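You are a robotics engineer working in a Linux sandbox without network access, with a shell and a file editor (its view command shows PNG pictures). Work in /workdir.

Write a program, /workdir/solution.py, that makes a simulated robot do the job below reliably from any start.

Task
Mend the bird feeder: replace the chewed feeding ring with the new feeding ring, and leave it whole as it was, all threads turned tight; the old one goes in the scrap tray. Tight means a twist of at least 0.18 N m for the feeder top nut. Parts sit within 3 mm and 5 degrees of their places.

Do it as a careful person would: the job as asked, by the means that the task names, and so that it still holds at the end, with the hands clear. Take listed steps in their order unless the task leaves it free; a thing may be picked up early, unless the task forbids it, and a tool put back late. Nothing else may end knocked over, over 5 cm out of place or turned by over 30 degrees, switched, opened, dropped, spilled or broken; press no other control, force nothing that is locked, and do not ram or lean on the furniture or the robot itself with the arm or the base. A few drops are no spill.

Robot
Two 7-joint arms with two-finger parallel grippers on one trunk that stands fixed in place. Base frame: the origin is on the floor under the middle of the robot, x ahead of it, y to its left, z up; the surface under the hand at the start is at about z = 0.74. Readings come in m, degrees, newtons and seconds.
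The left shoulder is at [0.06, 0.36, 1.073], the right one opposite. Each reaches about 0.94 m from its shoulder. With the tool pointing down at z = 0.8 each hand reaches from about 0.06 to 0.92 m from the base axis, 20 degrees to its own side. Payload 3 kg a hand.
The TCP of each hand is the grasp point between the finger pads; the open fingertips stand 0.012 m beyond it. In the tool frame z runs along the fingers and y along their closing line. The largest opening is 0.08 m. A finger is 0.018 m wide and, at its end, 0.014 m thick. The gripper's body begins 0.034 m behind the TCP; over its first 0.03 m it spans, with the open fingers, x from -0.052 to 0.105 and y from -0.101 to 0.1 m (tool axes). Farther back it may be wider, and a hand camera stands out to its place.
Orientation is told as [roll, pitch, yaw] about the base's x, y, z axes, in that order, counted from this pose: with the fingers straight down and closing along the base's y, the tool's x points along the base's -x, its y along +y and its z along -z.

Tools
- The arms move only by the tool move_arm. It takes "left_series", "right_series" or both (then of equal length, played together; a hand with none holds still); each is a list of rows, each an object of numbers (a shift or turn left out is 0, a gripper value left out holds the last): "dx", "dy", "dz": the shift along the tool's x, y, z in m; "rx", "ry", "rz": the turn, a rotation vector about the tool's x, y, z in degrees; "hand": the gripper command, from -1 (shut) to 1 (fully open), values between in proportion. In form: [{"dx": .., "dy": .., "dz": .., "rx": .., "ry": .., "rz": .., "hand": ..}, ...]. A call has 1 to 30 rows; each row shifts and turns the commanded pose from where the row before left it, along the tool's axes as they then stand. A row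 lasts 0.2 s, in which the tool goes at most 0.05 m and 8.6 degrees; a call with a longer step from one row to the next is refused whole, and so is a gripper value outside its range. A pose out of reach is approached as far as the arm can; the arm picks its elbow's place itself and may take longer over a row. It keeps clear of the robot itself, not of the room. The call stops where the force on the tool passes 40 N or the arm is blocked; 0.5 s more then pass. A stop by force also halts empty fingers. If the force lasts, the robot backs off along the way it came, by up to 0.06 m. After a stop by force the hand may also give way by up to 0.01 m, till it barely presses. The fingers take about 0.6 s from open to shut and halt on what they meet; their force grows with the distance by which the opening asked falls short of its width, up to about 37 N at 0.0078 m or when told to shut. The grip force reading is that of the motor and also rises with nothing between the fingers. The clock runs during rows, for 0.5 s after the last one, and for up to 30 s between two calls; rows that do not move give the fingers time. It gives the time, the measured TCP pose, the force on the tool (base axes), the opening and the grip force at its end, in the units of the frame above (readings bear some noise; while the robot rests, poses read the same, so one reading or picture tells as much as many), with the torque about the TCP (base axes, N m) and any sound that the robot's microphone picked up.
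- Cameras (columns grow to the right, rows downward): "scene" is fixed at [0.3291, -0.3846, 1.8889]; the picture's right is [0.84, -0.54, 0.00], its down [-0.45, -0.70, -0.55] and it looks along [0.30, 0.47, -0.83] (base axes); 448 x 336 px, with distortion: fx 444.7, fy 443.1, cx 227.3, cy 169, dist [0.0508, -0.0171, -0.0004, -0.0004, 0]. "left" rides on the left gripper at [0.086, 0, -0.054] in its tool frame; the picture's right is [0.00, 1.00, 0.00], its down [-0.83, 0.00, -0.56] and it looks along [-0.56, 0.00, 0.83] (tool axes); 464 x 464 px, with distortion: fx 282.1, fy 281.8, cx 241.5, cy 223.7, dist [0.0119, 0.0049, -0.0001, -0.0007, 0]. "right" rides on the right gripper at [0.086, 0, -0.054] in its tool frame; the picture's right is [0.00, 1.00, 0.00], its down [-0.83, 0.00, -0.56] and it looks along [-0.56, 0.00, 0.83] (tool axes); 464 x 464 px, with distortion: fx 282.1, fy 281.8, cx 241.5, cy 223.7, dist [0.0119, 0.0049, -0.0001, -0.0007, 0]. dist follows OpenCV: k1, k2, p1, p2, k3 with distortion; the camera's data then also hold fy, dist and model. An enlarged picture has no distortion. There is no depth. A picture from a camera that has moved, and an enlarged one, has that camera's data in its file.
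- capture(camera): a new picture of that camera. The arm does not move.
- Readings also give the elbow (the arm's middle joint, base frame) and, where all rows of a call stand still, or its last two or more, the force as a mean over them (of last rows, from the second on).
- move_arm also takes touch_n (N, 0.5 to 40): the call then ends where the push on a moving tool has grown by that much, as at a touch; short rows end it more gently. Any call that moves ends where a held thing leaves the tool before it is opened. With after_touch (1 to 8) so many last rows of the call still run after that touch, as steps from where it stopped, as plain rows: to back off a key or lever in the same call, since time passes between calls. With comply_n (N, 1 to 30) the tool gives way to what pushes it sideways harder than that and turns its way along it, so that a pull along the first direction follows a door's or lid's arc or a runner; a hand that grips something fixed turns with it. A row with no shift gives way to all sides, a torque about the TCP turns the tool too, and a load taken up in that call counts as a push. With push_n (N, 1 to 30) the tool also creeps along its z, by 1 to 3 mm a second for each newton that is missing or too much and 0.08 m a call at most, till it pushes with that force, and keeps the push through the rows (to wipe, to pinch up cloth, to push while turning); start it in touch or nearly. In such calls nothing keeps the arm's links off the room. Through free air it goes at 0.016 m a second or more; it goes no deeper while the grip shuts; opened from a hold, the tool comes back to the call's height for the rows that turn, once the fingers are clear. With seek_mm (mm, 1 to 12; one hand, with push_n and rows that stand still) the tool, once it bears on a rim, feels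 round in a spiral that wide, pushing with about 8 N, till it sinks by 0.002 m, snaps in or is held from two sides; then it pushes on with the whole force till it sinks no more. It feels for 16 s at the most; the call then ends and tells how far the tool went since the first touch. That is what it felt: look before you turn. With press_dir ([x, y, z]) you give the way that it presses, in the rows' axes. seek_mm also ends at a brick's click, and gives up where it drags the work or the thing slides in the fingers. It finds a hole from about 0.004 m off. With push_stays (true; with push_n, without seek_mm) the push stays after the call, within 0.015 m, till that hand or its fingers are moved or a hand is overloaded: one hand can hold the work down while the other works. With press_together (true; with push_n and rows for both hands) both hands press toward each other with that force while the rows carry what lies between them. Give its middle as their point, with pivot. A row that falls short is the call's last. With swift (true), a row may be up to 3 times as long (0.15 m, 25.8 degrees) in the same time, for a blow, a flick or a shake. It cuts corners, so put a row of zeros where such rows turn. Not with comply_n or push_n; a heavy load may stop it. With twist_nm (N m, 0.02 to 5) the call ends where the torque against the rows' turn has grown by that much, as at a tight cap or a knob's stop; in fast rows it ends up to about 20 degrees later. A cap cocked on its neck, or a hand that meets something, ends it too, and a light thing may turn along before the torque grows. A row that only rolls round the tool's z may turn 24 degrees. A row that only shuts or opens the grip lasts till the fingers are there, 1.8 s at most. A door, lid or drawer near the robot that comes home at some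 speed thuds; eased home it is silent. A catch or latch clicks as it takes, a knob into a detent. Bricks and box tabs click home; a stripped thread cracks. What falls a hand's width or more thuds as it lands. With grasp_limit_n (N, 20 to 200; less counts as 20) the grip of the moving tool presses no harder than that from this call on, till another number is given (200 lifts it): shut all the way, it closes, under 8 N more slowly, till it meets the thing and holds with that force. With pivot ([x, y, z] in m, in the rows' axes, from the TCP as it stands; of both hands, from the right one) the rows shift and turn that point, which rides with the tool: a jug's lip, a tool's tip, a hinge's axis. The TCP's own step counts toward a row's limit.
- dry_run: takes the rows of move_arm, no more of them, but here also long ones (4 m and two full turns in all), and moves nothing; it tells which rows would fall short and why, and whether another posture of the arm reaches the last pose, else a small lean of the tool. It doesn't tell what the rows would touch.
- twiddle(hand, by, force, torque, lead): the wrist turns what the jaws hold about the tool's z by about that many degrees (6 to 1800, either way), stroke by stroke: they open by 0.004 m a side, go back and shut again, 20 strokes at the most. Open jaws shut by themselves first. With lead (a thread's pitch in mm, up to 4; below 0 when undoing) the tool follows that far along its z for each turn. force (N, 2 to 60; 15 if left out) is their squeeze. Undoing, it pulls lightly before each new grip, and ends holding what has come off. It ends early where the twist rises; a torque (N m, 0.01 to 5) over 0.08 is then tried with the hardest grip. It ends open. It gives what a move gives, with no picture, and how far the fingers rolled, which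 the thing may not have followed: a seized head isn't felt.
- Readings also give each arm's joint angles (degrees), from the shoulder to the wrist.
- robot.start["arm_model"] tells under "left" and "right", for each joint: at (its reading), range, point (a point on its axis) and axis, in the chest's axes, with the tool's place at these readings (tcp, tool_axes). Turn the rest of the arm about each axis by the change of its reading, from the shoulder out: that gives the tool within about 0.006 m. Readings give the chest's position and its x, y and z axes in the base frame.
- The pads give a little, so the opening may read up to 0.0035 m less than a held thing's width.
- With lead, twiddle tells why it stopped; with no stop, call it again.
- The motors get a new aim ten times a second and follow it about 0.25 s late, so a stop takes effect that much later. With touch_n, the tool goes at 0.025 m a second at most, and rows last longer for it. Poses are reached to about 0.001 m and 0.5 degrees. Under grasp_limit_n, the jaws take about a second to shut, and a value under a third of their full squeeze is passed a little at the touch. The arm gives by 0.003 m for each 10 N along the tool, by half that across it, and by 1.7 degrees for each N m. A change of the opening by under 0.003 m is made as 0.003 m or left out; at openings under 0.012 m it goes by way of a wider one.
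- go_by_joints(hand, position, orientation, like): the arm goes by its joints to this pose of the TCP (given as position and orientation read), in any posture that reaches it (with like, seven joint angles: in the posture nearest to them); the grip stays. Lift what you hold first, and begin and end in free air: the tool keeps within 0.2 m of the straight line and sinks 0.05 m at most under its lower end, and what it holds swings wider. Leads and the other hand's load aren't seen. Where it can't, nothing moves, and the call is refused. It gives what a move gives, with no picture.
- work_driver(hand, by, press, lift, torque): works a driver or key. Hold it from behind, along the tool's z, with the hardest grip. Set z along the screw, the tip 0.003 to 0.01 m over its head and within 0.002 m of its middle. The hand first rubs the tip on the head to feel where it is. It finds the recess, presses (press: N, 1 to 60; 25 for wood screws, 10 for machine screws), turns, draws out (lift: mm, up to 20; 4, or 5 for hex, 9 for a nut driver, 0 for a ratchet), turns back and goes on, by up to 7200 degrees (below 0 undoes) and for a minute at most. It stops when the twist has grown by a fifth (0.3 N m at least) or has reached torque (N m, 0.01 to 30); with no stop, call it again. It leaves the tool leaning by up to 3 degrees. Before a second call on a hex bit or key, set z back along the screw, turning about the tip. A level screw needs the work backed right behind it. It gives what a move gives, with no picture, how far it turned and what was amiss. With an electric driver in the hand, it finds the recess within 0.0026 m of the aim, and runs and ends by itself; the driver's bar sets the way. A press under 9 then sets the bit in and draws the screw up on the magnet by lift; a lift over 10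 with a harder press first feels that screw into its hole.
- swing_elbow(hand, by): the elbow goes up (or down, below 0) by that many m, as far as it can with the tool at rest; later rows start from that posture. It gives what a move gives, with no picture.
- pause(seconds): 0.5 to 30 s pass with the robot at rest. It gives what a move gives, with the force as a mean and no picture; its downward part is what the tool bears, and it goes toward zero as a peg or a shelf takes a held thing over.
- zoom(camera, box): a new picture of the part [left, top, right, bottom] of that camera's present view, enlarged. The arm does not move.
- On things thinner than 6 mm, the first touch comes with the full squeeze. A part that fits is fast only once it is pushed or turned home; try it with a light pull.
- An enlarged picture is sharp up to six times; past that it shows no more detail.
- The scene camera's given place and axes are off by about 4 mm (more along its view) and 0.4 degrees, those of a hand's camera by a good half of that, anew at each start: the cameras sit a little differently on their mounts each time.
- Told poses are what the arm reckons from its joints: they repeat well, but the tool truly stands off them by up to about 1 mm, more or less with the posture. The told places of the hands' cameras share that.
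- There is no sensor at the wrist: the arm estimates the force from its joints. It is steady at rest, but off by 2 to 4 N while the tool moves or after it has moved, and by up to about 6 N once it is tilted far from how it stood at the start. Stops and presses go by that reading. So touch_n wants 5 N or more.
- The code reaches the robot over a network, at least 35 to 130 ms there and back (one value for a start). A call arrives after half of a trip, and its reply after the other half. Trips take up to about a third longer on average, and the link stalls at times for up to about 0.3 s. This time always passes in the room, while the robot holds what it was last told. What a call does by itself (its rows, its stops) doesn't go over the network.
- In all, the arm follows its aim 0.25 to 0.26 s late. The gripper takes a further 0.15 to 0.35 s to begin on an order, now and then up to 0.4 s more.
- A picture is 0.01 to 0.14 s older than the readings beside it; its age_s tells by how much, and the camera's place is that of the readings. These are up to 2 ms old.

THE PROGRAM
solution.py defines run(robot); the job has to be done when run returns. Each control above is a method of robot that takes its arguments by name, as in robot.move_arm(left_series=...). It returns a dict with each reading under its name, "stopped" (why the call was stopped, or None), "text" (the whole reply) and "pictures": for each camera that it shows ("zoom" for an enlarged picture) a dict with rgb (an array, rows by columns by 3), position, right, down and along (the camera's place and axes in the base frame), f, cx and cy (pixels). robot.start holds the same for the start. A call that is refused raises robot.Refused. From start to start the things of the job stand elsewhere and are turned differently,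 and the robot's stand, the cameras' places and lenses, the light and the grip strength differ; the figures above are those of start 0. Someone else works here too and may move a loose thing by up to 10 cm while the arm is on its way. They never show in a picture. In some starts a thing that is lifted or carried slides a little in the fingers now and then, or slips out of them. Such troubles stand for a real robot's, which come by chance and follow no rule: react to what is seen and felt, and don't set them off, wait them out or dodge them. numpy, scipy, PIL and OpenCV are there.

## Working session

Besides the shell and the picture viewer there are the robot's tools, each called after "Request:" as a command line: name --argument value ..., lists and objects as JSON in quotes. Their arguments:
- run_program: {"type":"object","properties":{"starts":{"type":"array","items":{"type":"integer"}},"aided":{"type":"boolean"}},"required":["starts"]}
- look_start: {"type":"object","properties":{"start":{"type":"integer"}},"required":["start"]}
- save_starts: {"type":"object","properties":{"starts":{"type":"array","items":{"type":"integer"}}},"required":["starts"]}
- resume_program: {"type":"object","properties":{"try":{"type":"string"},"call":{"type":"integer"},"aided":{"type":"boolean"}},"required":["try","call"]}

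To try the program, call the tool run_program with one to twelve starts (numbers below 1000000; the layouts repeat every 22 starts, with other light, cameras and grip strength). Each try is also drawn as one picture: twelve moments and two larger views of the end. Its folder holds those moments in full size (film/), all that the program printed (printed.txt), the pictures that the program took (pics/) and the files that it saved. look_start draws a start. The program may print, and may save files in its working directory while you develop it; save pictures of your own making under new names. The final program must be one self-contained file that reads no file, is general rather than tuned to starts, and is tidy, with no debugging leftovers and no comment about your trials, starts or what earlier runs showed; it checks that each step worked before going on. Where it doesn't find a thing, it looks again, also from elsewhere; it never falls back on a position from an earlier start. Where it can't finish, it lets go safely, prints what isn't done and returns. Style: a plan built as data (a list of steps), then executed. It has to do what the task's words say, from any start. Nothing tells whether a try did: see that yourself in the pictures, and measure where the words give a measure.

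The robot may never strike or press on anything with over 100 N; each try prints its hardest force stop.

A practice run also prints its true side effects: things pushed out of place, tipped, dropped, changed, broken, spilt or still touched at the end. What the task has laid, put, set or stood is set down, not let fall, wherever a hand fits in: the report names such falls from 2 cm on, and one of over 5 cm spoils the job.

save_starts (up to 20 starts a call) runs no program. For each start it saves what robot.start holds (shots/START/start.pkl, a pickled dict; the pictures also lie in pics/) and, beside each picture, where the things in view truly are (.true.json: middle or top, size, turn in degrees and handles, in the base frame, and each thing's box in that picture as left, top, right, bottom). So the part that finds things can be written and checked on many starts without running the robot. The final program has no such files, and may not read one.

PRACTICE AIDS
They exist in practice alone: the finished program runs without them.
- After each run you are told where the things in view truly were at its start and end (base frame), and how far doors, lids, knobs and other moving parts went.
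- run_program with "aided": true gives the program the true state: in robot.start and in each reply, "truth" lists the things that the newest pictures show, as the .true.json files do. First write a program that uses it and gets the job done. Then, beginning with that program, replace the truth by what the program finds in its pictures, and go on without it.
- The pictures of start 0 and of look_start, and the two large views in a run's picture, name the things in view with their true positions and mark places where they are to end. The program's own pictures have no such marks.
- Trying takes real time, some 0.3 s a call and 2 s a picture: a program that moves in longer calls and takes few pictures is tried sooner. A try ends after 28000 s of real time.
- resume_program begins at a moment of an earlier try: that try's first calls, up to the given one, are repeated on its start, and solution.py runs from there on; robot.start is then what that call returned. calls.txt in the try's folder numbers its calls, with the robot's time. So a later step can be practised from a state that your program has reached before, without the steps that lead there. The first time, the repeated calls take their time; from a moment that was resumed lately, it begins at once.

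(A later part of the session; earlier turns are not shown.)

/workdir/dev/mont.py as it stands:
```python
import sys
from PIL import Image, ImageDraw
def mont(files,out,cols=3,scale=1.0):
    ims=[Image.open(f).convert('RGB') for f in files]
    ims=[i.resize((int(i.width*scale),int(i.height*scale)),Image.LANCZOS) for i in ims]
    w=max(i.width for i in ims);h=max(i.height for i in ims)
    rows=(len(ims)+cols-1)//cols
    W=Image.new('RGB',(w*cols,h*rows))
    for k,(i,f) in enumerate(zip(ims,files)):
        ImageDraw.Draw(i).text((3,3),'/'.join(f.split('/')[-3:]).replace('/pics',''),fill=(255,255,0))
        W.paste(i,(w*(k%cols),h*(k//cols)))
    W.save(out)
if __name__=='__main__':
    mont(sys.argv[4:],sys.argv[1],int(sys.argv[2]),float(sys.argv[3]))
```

View /workdir/runs/019_start3/film.png

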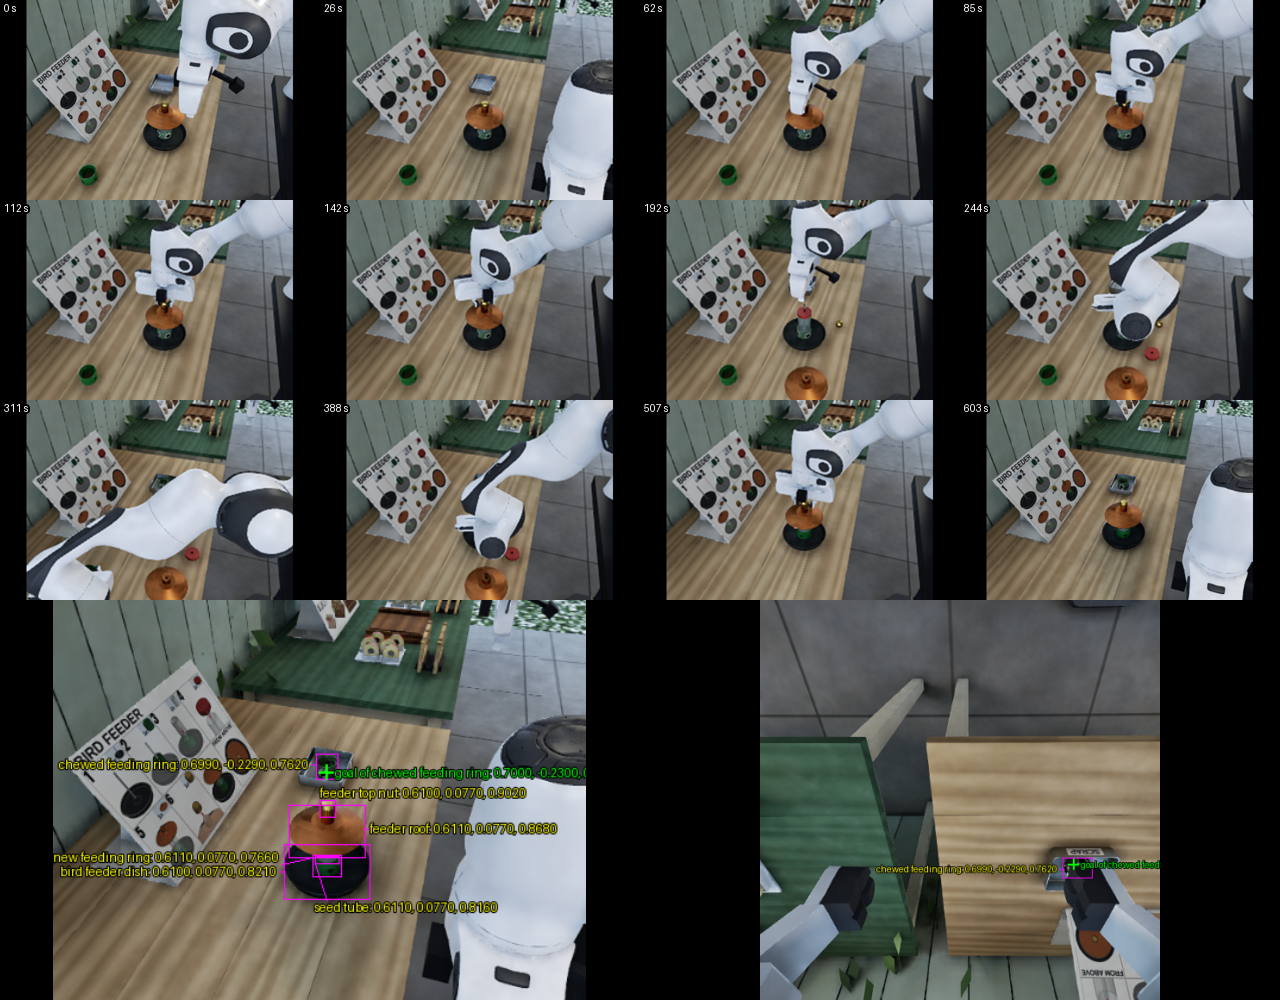

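```bash
cd /workdir; cut -c1-200 runs/019_start6/printed.txt | grep -v "touch_n': [689]}" | sed -n '8,170p' | cut -c1-175
```

```text
[32 55s]  seen dish [ 0.4833 -0.0196  0.7414] lean 0.3 0.82/0.89 err [0.6 0.6 1. ] tilt 0 yaw -128.0
[34 56s]  seen nut [ 0.4837 -0.0189  0.8915] lean 0.2 0.71/0.88 err [0.7 1.1 1.5] tilt 0 yaw -128.0
[39 64s]  seen roof [ 0.4835 -0.0197  0.8472] lean 0.1 0.73/0.70 err [0.5 0.3 1.2] tilt 0 yaw -128.0
[39 64s]  seen nut [ 0.4837 -0.0201  0.8916] lean 0.3 0.71/0.67 0.72/0.69 0.72/0.67 err [ 0.7 -0.1  1.6] tilt 0 yaw -128.0
[39 64s]  gap 1.06
[58 102s]  seen roof [ 0.4834 -0.0195  0.8473] lean 0.0 0.78/0.64 err [0.4 0.5 1.3] tilt 0 yaw -128.0
[58 102s]  seen nut [ 0.4835 -0.02    0.895 ] lean 0.2 0.77/0.76 0.77/0.77 0.78/0.73 err [0.5 0.  2. ] tilt 0 yaw 90.0
[58 102s]  gap 4.33
[79 143s]  seen roof [ 0.4833 -0.0197  0.8475] lean 0.0 0.84/0.85 err [0.3 0.3 1.5] tilt 0 yaw -128.0
[79 143s]  seen nut [ 0.4834 -0.0199  0.8983] lean 0.2 0.69/0.74 0.74/0.74 0.68/0.74 err [0.4 0.1 2.3] tilt 0 yaw -59.0
[79 143s]  gap 7.35
[86 154s]  held nut off [0.4 0.4 0.1] tilt 0.5 0.64/0.62 err [-0.4  0.4  2. ] tilt 0 yaw -109.0
[86 154s] STEP put the nut aside cpu 14
[86 154s]  spot nut [ 0.4    -0.15    0.7411]
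[88 158s]  held nut off [ 0.5  0.9 -0.5] tilt 0.2 0.74/0.79 err [0.5 0.6 1.5] tilt 1 yaw -149.0
[90 162s]  lowered nut [-0.  -0.3  0.1]
[94 166s]  seen nut [ 0.4006 -0.1502  0.741 ] lean 0.2 0.65/0.97 err [0.6 0.8 1. ] tilt 0 yaw -149.0
[94 166s] STEP take the roof off cpu 15
[96 169s]  seen dish [ 0.4833 -0.0196  0.7411] lean 0.4 0.81/0.95 err [0.8 0.6 0.7] tilt 0 yaw -128.0
[98 170s]  seen roof [ 0.4839 -0.0192  0.8472] lean 0.1 0.83/0.96 err [-0.1  0.8  1.2] tilt 0 yaw -128.0
[104 179s]  held roof off [-0.7  0.9 -0.3] tilt 0.2 0.81/0.72 err [0.6 1.2 1.8] tilt 0 yaw -128.0
[104 179s]  spot roof [0.44   0.19   0.7411]
[106 183s]  held roof off [-0.8  0.6 -0.3] tilt 0.2 0.85/0.87 err [0.8 1.2 1.4] tilt 0 yaw -128.0
[108 187s]  lowered roof [-0.1 -0.6  0.7]
[112 190s]  seen roof [0.4398 0.1897 0.7415] lean 0.2 0.87/0.97 err [0.9 0.7 1.5] tilt 0 yaw -128.0
[112 190s] STEP take the collar off cpu 16
[114 193s]  seen dish [ 0.4831 -0.0196  0.7419] lean 0.3 0.75/0.96 err [0.2 0.9 1.5] tilt 0 yaw -128.0
[116 195s]  seen collar [ 0.4836 -0.0186  0.8514] lean 0.2 0.93/1.00 err [-0.4  1.4  1.4] tilt 0 yaw -128.0
[122 204s]  held collar off [-0.5  0.7 -0.2] tilt 0.3 0.92/1.00 err [-0.   0.7  1.6] tilt 0 yaw -126.0
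[122 204s]  spot collar [ 0.42   -0.25    0.7411]
[124 207s]  held collar off [-0.5  0.9 -0.3] tilt 0.2 0.89/1.00 err [0.7 1.1 1.8] tilt 0 yaw -126.0
[126 211s]  lowered collar [ 0.1 -0.6  0.1]
[130 215s]  seen collar [ 0.4199 -0.2506  0.7415] lean 0.2 0.93/0.94 err [-0.1  1.5  1.5] tilt 0 yaw -126.0
[130 215s] STEP get the new ring ready cpu 17
[130 215s] STEP take the tube off cpu 17
[132 221s]  seen dish [ 0.4844 -0.0185  0.7417] lean 0.4 0.77/0.55 err [0.9 1.6 1.3] tilt 0 yaw -128.0
[134 223s]  seen tube [ 0.4836 -0.0181  0.7772] lean 0.3 0.85/1.00 err [0.4 0.9 1.2] tilt 0 yaw -127.0
[140 233s]  held tube off [-0.2 -0.7 -0.5] tilt 0.5 0.93/1.00 0.93/1.00 err [0.5 1.1 1.2] tilt 0 yaw -127.0
[140 233s]  spot tube [0.6    0.11   0.7411]
[142 236s]  held tube off [-0.  -0.6 -0.2] tilt 0.5 0.87/1.00 err [-0.2  0.6  1.1] tilt 0 yaw -127.0
[144 240s]  lowered tube [-0.1 -0.2  0.3]
[148 244s]  seen tube [0.6003 0.1098 0.7408] lean 0.3 0.83/1.00 err [0.1 0.9 0.8] tilt 0 yaw -127.0
[148 244s] STEP take the chewed ring off cpu 18
[150 247s]  seen dish [ 0.4843 -0.0181  0.7419] lean 0.3 0.85/0.89 err [0.9 1.7 1.5] tilt 0 yaw -128.0
[152 249s]  seen old ring [ 0.4832 -0.0182  0.749 ] lean 0.3 0.79/0.84 err [0.1 0.8 1. ] tilt 0 yaw -127.0
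[158 260s]  held old ring off [-0.2 -0.6 -0.7] tilt 0.5 0.73/1.00 0.73/1.00 err [-0.   0.9  0.6] tilt 0 yaw -127.0
[158 260s]  spot old ring [ 0.66   -0.05    0.7411]
[160 265s]  held old ring off [ 0.2 -0.  -0.4] tilt 0.5 0.81/0.94 err [0.6 0.8 1.2] tilt 0 yaw -167.0
[161 266s]  lowered old ring [-0.   0.4 20. ]
[162 266s]  held old ring off [ 0.4 -0.4 -0.5] tilt 0.6 0.78/0.97 err [0.3 1.4 1. ] tilt 1 yaw -167.0
[163 268s]  spot old ring [0.36   0.03   0.7411]
[165 274s]  held old ring off [-0.1 -0.2 -0.6] tilt 0.7 0.71/0.99 err [0.3 0.9 0.4] tilt 1 yaw -137.0
[167 279s]  lowered old ring [ 0.3 -1.2 -0.1]
[171 283s]  seen old ring [0.3607 0.0289 0.7408] lean 0.3 0.74/0.82 err [0.6 1.  0.8] tilt 0 yaw -137.0
[171 283s] STEP put the chewed ring in the scrap tray cpu 22
[174 294s]  seen old ring [0.3614 0.026  0.7382] lean 0.3 0.78/0.84 err [ 1.4 -1.9 -1.8] tilt 0 yaw -137.0
[179 301s]  held old ring off [-0.3 -2.   0.2] tilt 0.2 0.68/0.65 err [ 1.1 -1.6 -2. ] tilt 0 yaw -137.0
[181 306s]  seen tray [ 0.5974 -0.2322  0.7402] lean 0.9 0.96/1.00 err [-2.4 -2.1  0.2] tilt 0 yaw -90.0
[183 308s]  held old ring off [ 0.3 -2.2  0.2] tilt 0.3 0.76/0.71 err [ 1.7 -2.5 -1.6] tilt 0 yaw -137.0
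[185 313s]  lowered old ring [ 1.1 -0.3 -2.6]
[186 313s]  held old ring off [-0.4 -1.8  0. ] tilt 0.4 0.67/0.72 err [ 0.8 -2.2 -1.7] tilt 0 yaw -137.0
[190 317s]  seen old ring [ 0.5979 -0.2325  0.7421] lean 0.1 0.77/0.83 err [ 0.9 -2.5 -1.9] tilt 0 yaw -137.0
[191 320s] STEP put the new ring on cpu 23
[193 326s]  seen new ring [0.5871 0.3082 0.7404] lean 0.3 0.84/0.63 err [0.  1.2 0.4] tilt 0 yaw -93.0
[198 333s]  held new ring off [ 0.8 -0.1 -0.3] tilt 0.5 0.83/0.68 err [0.2 1.2 0.6] tilt 0 yaw -93.0
[200 338s]  held new ring off [ 0.8 -0.2 -0.2] tilt 0.7 0.79/0.76 err [0.  1.3 0.8] tilt 1 yaw -84.0
[201 338s]  seen tip [ 0.4834 -0.0187  0.9011] lean 0.0 0.69/1.00 err [0.4 1.3 1.5] tilt 0 yaw -128.0
[207 351s]   mv l [ 0.4823 -0.0153  0.7853] yaw 120 d [-0.1  0.6  3.5] F [2.9 4.  1.1] T [ 0.01  0.23 -0.43] w 0.0553 {'touch_n': 7} stopped in row 7 (left hand): the force on
[207 351s]  lowered new ring [ 0.2  0.7 -0.8]
[211 355s]  seen new ring [ 0.4841 -0.0182  0.749 ] lean 0.5 0.83/0.93 err [-0.1  0.9  1. ] tilt 0 yaw -84.0
[211 355s]  seated new ring [ 0.7  0.5 -0.9] 0.0
[211 355s] STEP put the tube on cpu 24
[213 357s]  seen tube [0.5997 0.1105 0.741 ] lean 0.3 0.79/1.00 err [0.5 0.6 1. ] tilt 0 yaw -128.0
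[218 364s]  held tube off [ 0.  -0.2 -0.7] tilt 0.1 0.88/1.00 0.88/1.00 err [-0.2  1.   0.6] tilt 0 yaw -128.0
[220 368s]  held tube off [ 0.1 -0.1 -0.8] tilt 0.1 0.93/1.00 err [-0.6  0.9  0.3] tilt 0 yaw -128.0
[221 368s]  seen tip [ 0.4834 -0.0186  0.9011] lean 0.0 0.73/1.00 err [0.4 1.4 1.5] tilt 0 yaw -128.0
[221 368s]  seen new ring [ 0.4846 -0.0182  0.7496] lean 0.0 0.93/1.00 err [0.6 0.8 1.6] tilt 0 yaw -84.0
[227 380s]   mv l [ 0.4842 -0.0151  0.8489] yaw 110 d [-0.  -0.4 11.9] F [3.6 3.  1. ] T [ 0.08  0.12 -0.45] w 0.0465 {'touch_n': 7} stopped in row 3 (left hand): the force on
[227 380s]  lowered tube [ 0.5 -0.2  7.3]
[228 380s]  held tube off [ 0.1 -0.2 -1. ] tilt 0.1 0.95/1.00 err [0.4 0.8 0.9] tilt 1 yaw -127.0
[232 386s]  held tube off [ 0.1 -0.1 -0.9] tilt 0.1 0.93/1.00 err [-0.3  0.6  0.8] tilt 1 yaw -127.0
[233 386s]  seen tip [ 0.4836 -0.0186  0.9011] lean 0.0 0.72/1.00 err [0.6 1.4 1.5] tilt 0 yaw -128.0
[233 386s]  seen new ring [ 0.4848 -0.0182  0.7496] lean 0.0 0.95/1.00 err [0.8 0.8 1.6] tilt 0 yaw -84.0
[240 400s]   mv l [ 0.4838 -0.0151  0.8486] yaw 110 d [-1.1  0.2 10.9] F [ 4.   4.1 -0.3] T [ 0.02  0.17 -0.55] w 0.0465 {'touch_n': 7} stopped in row 4 (left hand): the force
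[240 400s]  lowered tube [ 0.4 -0.4  6.9]
[241 400s]  held tube off [ 0.2  0.  -0.8] tilt 0.1 0.97/1.00 err [-0.1  0.6  0.8] tilt 0 yaw -128.0
[245 404s]   mv l [ 0.4852 -0.0148  0.8486] yaw 110 d [ 0.   0.4 11.2] F [ 3.2  5.1 -2.5] T [-0.31  0.   -0.39] w 0.0465 {'touch_n': 7} stopped in row 4 (left hand): the force
[245 404s]  lowered tube [0.  0.3 6.9]
[246 404s]  held tube off [-0.2  0.2 -0.6] tilt 0.1 0.93/1.00 err [0.2 0.7 1. ] tilt 1 yaw -127.0
[254 416s]   mv l [ 0.4827 -0.0142  0.8485] yaw 110 d [ 0.2 -0.9 11.6] F [ 3.9  1.3 -0.3] T [-0.03  0.23 -0.38] w 0.0465 {'touch_n': 7} stopped in row 3 (left hand): the force
[254 416s]  lowered tube [-0.2 -0.   7. ]
[255 416s]  held tube off [ 0.1 -0.2 -0.7] tilt 0.1 0.96/1.00 err [-0.1  0.8  0.8] tilt 0 yaw -128.0
[259 421s]  held tube off [ 0.2 -0.2 -0.8] tilt 0.2 0.93/1.00 err [-0.1  1.   0.6] tilt 0 yaw -128.0
[260 421s]  seen tip [ 0.4837 -0.0187  0.9011] lean 0.0 0.72/1.00 err [0.7 1.3 1.5] tilt 0 yaw -128.0
[260 421s]  seen new ring [ 0.485  -0.0182  0.7496] lean 0.0 0.96/0.98 err [1.  0.8 1.6] tilt 0 yaw -84.0
[266 434s]   mv l [ 0.4838 -0.0166  0.8484] yaw 110 d [-0.9  0.4  9.4] F [3.6 4.3 0.6] T [-0.06  0.13 -0.41] w 0.0465 {'touch_n': 7} stopped in row 3 (left hand): the force on
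[266 434s]  lowered tube [-0.2 -0.4  6.8]
[267 434s]  held tube off [-0.  -0.3 -0.8] tilt 0.1 0.96/1.00 err [0.2 1.1 0.7] tilt 0 yaw -128.0
[271 438s]   mv l [ 0.4845 -0.0139  0.8484] yaw 110 d [ 0.5  0.  10.8] F [ 4.6  4.1 -0.5] T [-0.13  0.18 -0.64] w 0.0465 {'touch_n': 7} stopped in row 4 (left hand): the force
[271 438s]  lowered tube [ 0.7 -0.1  6.8]
[272 438s]  held tube off [ 0.4 -0.4 -0.6] tilt 0.2 0.94/1.00 err [-0.2  1.2  0.9] tilt 0 yaw -128.0
[277 445s]   mv l [ 0.4829 -0.0166  0.8484] yaw 110 d [-0.5 -0.1 10.9] F [3.3 2.6 1. ] T [ 0.05  0.13 -0.47] w 0.0465 {'touch_n': 7} stopped in row 4 (left hand): the force on
[277 445s]  lowered tube [ 0.6 -0.8  7. ]
[278 445s]  held tube off [ 0.3 -0.2 -0.6] tilt 0.2 0.95/1.00 err [0.2 1.2 0.8] tilt 0 yaw -127.0
Trouble: the tube does not go onto the rod.
[282 450s]  held tube off [ 0.3 -0.2 -0.7] tilt 0.2 0.94/1.00 err [-0.5  1.1  1. ] tilt 0 yaw -128.0
[283 450s]  seen tip [ 0.4836 -0.0186  0.9011] lean 0.0 0.75/1.00 err [0.6 1.4 1.5] tilt 0 yaw -128.0
[283 450s]  seen new ring [ 0.4849 -0.0183  0.7497] lean 0.0 0.92/1.00 err [0.9 0.7 1.7] tilt 0 yaw -84.0
[288 461s]   mv l [ 0.4839 -0.0157  0.8484] yaw 110 d [ 0.5 -0.6 11.1] F [ 2.8  3.1 -1.1] T [-0.06 -0.02 -0.42] w 0.0465 {'touch_n': 7} stopped in row 3 (left hand): the force
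[288 461s]  lowered tube [ 0.4 -0.6  6.8]
[289 461s]  held tube off [ 0.  -0.3 -0.7] tilt 0.1 0.96/1.00 err [0.3 1.  0.7] tilt 0 yaw -128.0
[293 466s]  held tube off [ 0.5 -0.4 -0.7] tilt 0.2 0.92/1.00 err [0.1 1.3 1. ] tilt 0 yaw -128.0
[294 466s]  seen tip [ 0.4835 -0.0184  0.9011] lean 0.0 0.71/1.00 err [0.5 1.6 1.5] tilt 0 yaw -128.0
[294 466s]  seen new ring [ 0.4847 -0.0182  0.7497] lean 0.0 0.93/0.97 err [0.7 0.8 1.7] tilt 0 yaw -84.0
[303 485s]   mv l [ 0.4831 -0.0151  0.8404] yaw 110 d [1.2 0.  2.9] F [3.1 2.8 0.3] T [ 0.02  0.05 -0.39] w 0.0465 {'touch_n': 7} stopped in row 8 (left hand): the force on th
[303 485s]  lowered tube [-0.3  0.1 -1.2]
[307 488s]  seen tube [ 0.4846 -0.0183  0.7771] lean 0.3 0.89/1.00 err [0.3 0.7 1.1] tilt 0 yaw -128.0
[307 488s]  seated tube [ 1.1  0.1 -0.8] 0.0
[307 488s] STEP put the collar on cpu 27
[309 495s]  seen collar [ 0.4199 -0.2506  0.7416] lean 0.2 0.96/0.92 err [-0.1  1.4  1.6] tilt 0 yaw -126.0
[314 501s]  held collar off [ 0.4  0.8 -0.1] tilt 0.3 0.90/1.00 err [0.  1.3 1.3] tilt 0 yaw -126.0
[316 505s]  held collar off [ 0.1  0.8 -0.3] tilt 0.3 0.83/1.00 err [0.4 1.2 1. ] tilt 0 yaw -126.0
[317 505s]  seen tip [ 0.4838 -0.0183  0.9011] lean 0.0 0.84/1.00 err [0.8 1.7 1.5] tilt 0 yaw -128.0
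[325 519s]   mv l [ 0.4842 -0.0192  0.8709] yaw 0 d [ 0.6 -0.9  3.7] F [1.1 0.  1.7] T [0.   0.19 0.03] w 0.0508 {'touch_n': 7} stopped in row 8 (left hand): the force on the 
[325 519s]  lowered collar [ 0.6 -0.1 -0.7]
[329 523s]  seen collar [ 0.484  -0.0185  0.8513] lean 0.2 0.95/0.97 err [0.1 0.5 1.3] tilt 0 yaw -126.0
[329 523s]  seated collar [ 0.3 -0.2 -0.6] 0.0
[329 523s] STEP put the roof on cpu 28
[331 526s]  seen roof [0.4397 0.1895 0.7414] lean 0.2 0.88/0.97 err [0.7 0.6 1.4] tilt 0 yaw -128.0
[336 533s]  held roof off [-0.2  0.7  0. ] tilt 0.2 0.86/0.88 err [0.6 0.7 1.3] tilt 0 yaw -128.0
[338 536s]  held roof off [0.  0.7 0.1] tilt 0.3 0.78/0.75 err [0.7 1.1 1.7] tilt 0 yaw -128.0
[339 536s]  seen tip [ 0.4839 -0.0183  0.9011] lean 0.0 0.84/1.00 err [0.9 1.7 1.5] tilt 0 yaw -128.0
[345 548s]   mv l [ 0.4843 -0.0195  0.8841] yaw 0 d [ 0.  -1.1  3.7] F [-1.6  2.9  6.3] T [0.03 0.14 0.03] w 0.0248 {'touch_n': 7} 
[345 548s]  lowered roof [ 0.3 -0.5 -0.2]
[347 551s]   mv l [ 0.4841 -0.0186  0.9408] yaw 0 d [-0.3  0.9 -3.3] F [0.2 0.3 0. ] T [ 0.12  0.08 -0.01] w 0.0388  
[349 552s]  seen roof [ 0.4838 -0.0191  0.8473] lean 0.1 0.84/0.96 err [0.8 0.9 1.3] tilt 0 yaw -129.0
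[349 552s]  seated roof [-0.1 -0.8 -0.6] 0.0
[349 552s] STEP screw the nut on tight cpu 29
[351 555s]  seen nut [ 0.4006 -0.15    0.741 ] lean 0.2 0.67/1.00 err [0.6 0.9 1. ] tilt 0 yaw -149.0
[356 562s]  held nut off [0.2 0.7 0.8] tilt 0.5 0.61/0.83 0.61/0.83 0.43/0.93 err [1.  0.6 1.5] tilt 0 yaw -149.0
[358 565s]  held nut off [-0.5  0.7  1. ] tilt 0.2 0.54/0.72 0.55/0.74 0.54/0.72 err [0.7 1.5 1.7] tilt 0 yaw -179.0
[359 565s]  seen tip [ 0.4839 -0.0182  0.9011] lean 0.0 0.84/1.00 err [0.9 1.8 1.5] tilt 0 yaw -128.0
[365 575s]   mv l [ 0.4844 -0.0191  0.9123] yaw 0 d [ 0.3 -0.8  3.8] F [0.5 1.7 0.6] T [-0.13  0.09 -0.02] w 0.0269 {'touch_n': 7} stopped in row 6 (left hand): the force on t
[365 575s]  lowered nut [-0.  -0.1  0.5]
[366 579s]   mv l [ 0.4832 -0.0183  0.9114] yaw -240 d [-1.2  0.8 -0.1] F [-6.   6.2  6.8] T [-0.27  0.06  0.  ] w 0.0269 {'push_n': 5} 
[369 585s]  seen roof [ 0.4837 -0.0186  0.8474] lean 0.1 0.78/0.82 err [-0.3  0.4  1.4] tilt 0 yaw -129.0
[369 585s]  seen nut [ 0.4836 -0.0179  0.898 ] lean 0.1 0.74/0.73 0.74/0.73 0.73/0.72 err [-0.4  1.1  2. ] tilt 0 yaw -59.0
[369 585s]  gap 7.20
[373 593s]   mv l [ 0.4828 -0.0178  0.9111] yaw -240 d [-0.1  0.1 -1.6] F [-2.6  4.1  4.8] T [-0.19  0.05  0.02] w 0.0266 {'push_n': 5} 
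[375 598s]   mv l [ 0.483  -0.0182  0.9085] yaw 70 d [ 0.1 -0.3 -4.2] F [-1.8  0.3 -1.8] T [ 0.05 -0.06 -0.01] w 0.0416  
[379 606s]   mv l [ 0.4832 -0.018   0.9099] yaw -241 d [-0.2  0.7  0.4] F [-3.5  2.3  4.3] T [-0.11  0.06  0.06] w 0.0255 {'push_n': 5} 
[385 620s]   mv l [ 0.4834 -0.0182  0.9085] yaw -240 d [-0.2  0.7 -1.3] F [-1.3  0.5  3.1] T [0.03 0.29 0.01] w 0.0252 {'push_n': 5} 
[388 625s]  seen roof [ 0.4839 -0.0185  0.8472] lean 0.1 0.79/0.67 err [-0.2  0.5  1.2] tilt 0 yaw -129.0
[388 625s]  seen nut [ 0.4833 -0.0186  0.8951] lean 0.2 0.69/0.64 0.74/0.63 0.66/0.66 err [-0.7  0.4  2.1] tilt 0 yaw 98.0
[388 625s]  gap 4.47
[392 634s]   mv l [ 0.4838 -0.0193  0.9081] yaw -240 d [-0.7 -0.  -0.1] F [-2.1  2.1  3.9] T [-0.18 -0.1   0.08] w 0.0255 {'push_n': 5} 
[395 639s]  seen roof [ 0.4838 -0.0189  0.8474] lean 0.2 0.82/0.78 err [-0.2  0.2  1.4] tilt 0 yaw -129.0
[395 639s]  seen nut [ 0.4831 -0.019   0.8941] lean 0.2 0.66/0.71 0.64/0.73 0.67/0.70 err [0.2 0.  2.1] tilt 0 yaw 146.0
[395 639s]  gap 3.29
[399 648s]   mv l [ 0.483  -0.0186  0.9068] yaw -240 d [-0.8  0.7 -1.8] F [-1.1  3.3  6.4] T [-0.27  0.11  0.02] w 0.0255 {'push_n': 5} 
[402 654s]  seen roof [ 0.4834 -0.0187  0.8476] lean 0.2 0.82/0.78 err [0.3 0.3 1.6] tilt 0 yaw -129.0
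[402 654s]  seen nut [ 0.4826 -0.0189  0.8932] lean 0.3 0.63/0.71 0.63/0.71 0.65/0.67 err [-0.4  0.1  2.2] tilt 0 yaw -170.0
[402 654s]  gap 2.19
```

```bash
cd /workdir; grep -n "^\[15[89] \|^\[16[0-7] " runs/019_start6/printed.txt | cut -c1-260; sed -n '155,170p' runs/019_start6/calls.txt | cut -c1-250; ls runs/019_start6 runs/019_start6/film; ls runs/019_start6/pics | wc -l
```

```text
71:[158 260s]  held old ring off [-0.2 -0.6 -0.7] tilt 0.5 0.73/1.00 0.73/1.00 err [-0.   0.9  0.6] tilt 0 yaw -127.0
72:[158 260s]  spot old ring [ 0.66   -0.05    0.7411]
73:[160 265s]  held old ring off [ 0.2 -0.  -0.4] tilt 0.5 0.81/0.94 err [0.6 0.8 1.2] tilt 0 yaw -167.0
74:[161 266s]   mv l [ 0.6608 -0.0466  0.7975] yaw 80 d [-0.1  1.4 12.8] F [2.6 3.  1.5] T [ 0.24  0.27 -0.26] w 0.0553 {'touch_n': 8} stopped in row 5 (left hand): the force on the tool changed by as much as was asked; the commanded pose now li
75:[161 266s]  lowered old ring [-0.   0.4 20. ]
76:[162 266s]  held old ring off [ 0.4 -0.4 -0.5] tilt 0.6 0.78/0.97 err [0.3 1.4 1. ] tilt 1 yaw -167.0
77:[163 268s]  spot old ring [0.36   0.03   0.7411]
78:[165 274s]  held old ring off [-0.1 -0.2 -0.6] tilt 0.7 0.71/0.99 err [0.3 0.9 0.4] tilt 1 yaw -137.0
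79:[166 276s]   mv l [0.3593 0.0331 0.7857] yaw 110 d [-0.4  0.2 -0.6] F [ 3.9  3.4 -0.3] T [-0.09  0.15 -0.44] w 0.0553 {'touch_n': 8} 
80:[167 279s]   mv l [0.3592 0.0324 0.7776] yaw 110 d [-0.5 -0.5  3.4] F [ 3.3  3.6 -0.5] T [-0.22  0.09 -0.45] w 0.0553 {'touch_n': 6} stopped in row 8 (left hand): the force on the tool changed by as much as was asked; the commanded pose now li
81:[167 279s]  lowered old ring [ 0.3 -1.2 -0.1]
155 254.4 s move_arm
156 255.9 s move_arm
157 259.5 s move_arm
158 259.6 s zoom
159 264.7 s move_arm
160 264.7 s zoom
161 266.4 s move_arm
162 266.5 s zoom
163 268.1 s move_arm
164 274.4 s move_arm
165 274.5 s zoom
166 276.4 s move_arm
167 278.6 s move_arm
168 279.7 s move_arm
169 281.5 s move_arm
170 282.6 s move_arm
runs/019_start6:
calls.txt
film
film.png
fits0.jpg
fits1.jpg
fits2.jpg
fits3.jpg
map.png
pics
printed.txt
snaps.pkl
solution.py

runs/019_start6/film:
00_0s.png
01_25s.png
02_67s.png
03_91s.png
04_116s.png
05_169s.png
06_211s.png
07_295s.png
08_368s.png
09_461s.png
10_634s.png
11_686s.png
198
```

```bash
cd /workdir; grep "^\[161 " runs/019_start6/printed.txt; ls runs/019_start6/pics | grep -E "^1(5[89]|6[0-5])"; python dev/mont.py /tmp/a.png 3 1.0 runs/019_start6/map.png runs/019_start6/film/07_295s.png runs/019_start6/film/08_368s.png runs/019_start6/pics/160*.png runs/019_start6/pics/162*.png
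```

```text
[161 266s]   mv l [ 0.6608 -0.0466  0.7975] yaw 80 d [-0.1  1.4 12.8] F [2.6 3.  1.5] T [ 0.24  0.27 -0.26] w 0.0553 {'touch_n': 8} stopped in row 5 (left hand): the force on the tool changed by as much as was asked; the commanded pose now li
[161 266s]  lowered old ring [-0.   0.4 20. ]
159_zoom.json
159_zoom.png
162_zoom.json
162_zoom.pngTraceback (most recent call last):
  File "/workdir/dev/mont.py", line 14, in <module>
    mont(sys.argv[4:],sys.argv[1],int(sys.argv[2]),float(sys.argv[3]))
    ~~~~^^^^^^^^^^^^^^^^^^^^^^^^^^^^^^^^^^^^^^^^^^^^^^^^^^^^^^^^^^^^^^
  File "/workdir/dev/mont.py", line 4, in mont
    ims=[Image.open(f).convert('RGB') for f in files]
         ~~~~~~~~~~^^^
    fp = builtins.open(filename, "rb")
FileNotFoundError: [Errno 2] No such file or directory: 'runs/019_start6/pics/160*.png'
```

View /tmp/a.png

```text
The path /tmp/a.png does not exist. Please provide a valid path.
```

```bash
cd /workdir; python dev/mont.py /tmp/a.png 3 1.0 runs/019_start6/map.png runs/019_start6/film/07_295s.png runs/019_start6/film/08_368s.png runs/019_start6/pics/159*.png runs/019_start6/pics/162*.png
```

```text
(no output)
```

View /tmp/a.png

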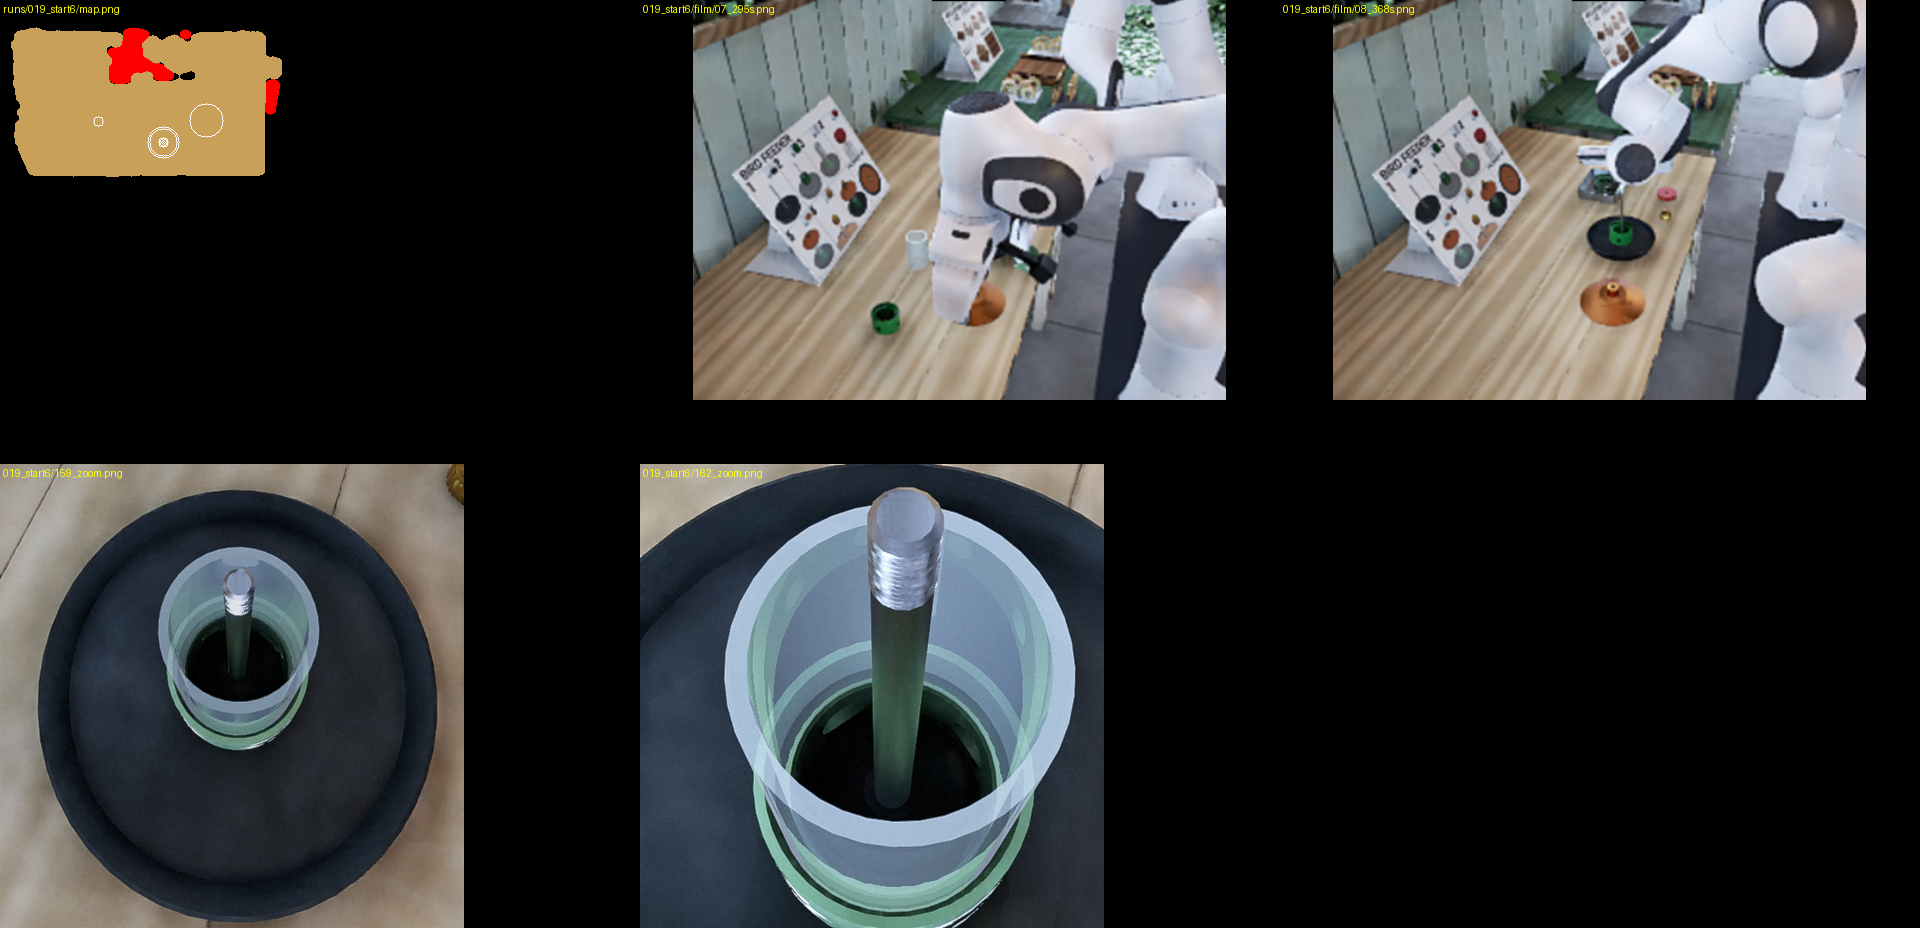

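```bash
cd /workdir; ls runs/019_start6/pics | head -24 | tr '\n' ' '; cat dev/vis.py | head -60; python dev/mont.py /tmp/a.png 4 0.9 $(ls runs/019_start6/pics/*_right.png runs/019_start6/pics/*_left.png | head -8); cat shots/6/pics/*scene.true.json | head -c 2500
```

```text
000_left.json 000_left.png 000_right.json 000_right.png 000_scene.json 000_scene.png 006_right.json 006_right.png 008_right.json 008_right.png 010_right.json 010_right.png 013_right.json 013_right.png 016_left.json 016_left.png 019_left.json 019_left.png 021_left.json 021_left.png 023_left.json 023_left.png 026_scene.json 026_scene.png import glob,json,os,sys,pickle,time
from PIL import Image
for f in sorted(glob.glob('/workdir/dev/src/[123]*.py')): exec(compile(open(f).read(),f,'exec'))
np.set_printoptions(precision=4,suppress=True,linewidth=200)
def loadpic(base):
    p=json.load(open(base+'.json')); p['rgb']=np.array(Image.open(base+'.png').convert('RGB')); return p
def overlay(view,model,others=[],k=2,col=(0,255,255)):
    im=cv2.resize(view.rgb.astype(np.uint8),None,fx=k,fy=k,interpolation=cv2.INTER_CUBIC)
    pts,n=view.outline(model,others)
    for u in view.pixels(pts): cv2.circle(im,tuple(np.round(((u+0.5)*k-0.5)*4).astype(int).tolist()),4,col,-1,cv2.LINE_AA,2)
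    return im
def sheet(ims,out,cols=3):
    h=max(i.shape[0] for i in ims);w=max(i.shape[1] for i in ims)
    W=np.zeros((h*((len(ims)+cols-1)//cols),w*cols,3),np.uint8)
    for k,i in enumerate(ims): W[h*(k//cols):h*(k//cols)+i.shape[0],w*(k%cols):w*(k%cols)+i.shape[1]]=i
    Image.fromarray(W).save(out)
def toolpose(d,h): return Pose(np.array(d[h+'_position']),Rotation.from_euler('xyz',d[h+'_orientation'],degrees=True).as_matrix()@FINGERS_DOWN)
{"time_s": 0.0, "things": [{"name": "bird feeder dish", "centre": [0.483, -0.02, 0.821], "size": [0.166, 0.17, 0.161], "yaw": -128.0, "tilt": 0, "foot_top_z": [0.74, 0.901], "box": [214, 184, 271, 220]}, {"name": "new feeding ring", "centre": [0.587, 0.307, 0.758], "size": [0.055, 0.055, 0.036], "yaw": -93.0, "tilt": 0, "foot_top_z": [0.74, 0.776], "box": [149, 254, 174, 282]}, {"name": "seed tube", "centre": [0.483, -0.02, 0.816], "size": [0.047, 0.047, 0.08], "yaw": -128.0, "tilt": 0, "foot_top_z": [0.776, 0.856], "box": [234, 187, 251, 196]}, {"name": "feeder roof", "centre": [0.483, -0.02, 0.868], "size": [0.137, 0.137, 0.044], "yaw": -128.0, "tilt": 0, "foot_top_z": [0.846, 0.89], "box": [218, 159, 268, 188]}, {"name": "feeder top nut", "centre": [0.483, -0.02, 0.902], "size": [0.028, 0.028, 0.024], "yaw": -128.0, "tilt": 0, "foot_top_z": [0.89, 0.914], "box": [239, 151, 248, 163]}, {"name": "chewed feeding ring", "centre": [0.483, -0.02, 0.766], "size": [0.055, 0.055, 0.036], "yaw": -128.0, "tilt": 0, "foot_top_z": [0.748, 0.784], "box": [232, 187, 252, 206]}, {"name": "feeder scrap", "top": [0.6, -0.23, 0.744], "size": [0.124, 0.104], "yaw": -90.0}, {"name": "scrap tray", "centre": [0.6, -0.23, 0.755], "size": [0.13, 0.11, 0.03], "yaw": -90.0, "tilt": 0, "foot_top_z": [0.74, 0.77], "box": [205, 141, 248, 169]}, {"name":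 "bird feeder leaflet", "centre": [0.882, 0.045, 0.873], "size": [0.42, 0.193, 0.265], "yaw": -86.0, "tilt": 0, "foot_top_z": [0.74, 1.005], "box": [33, 80, 166, 240]}]}
```

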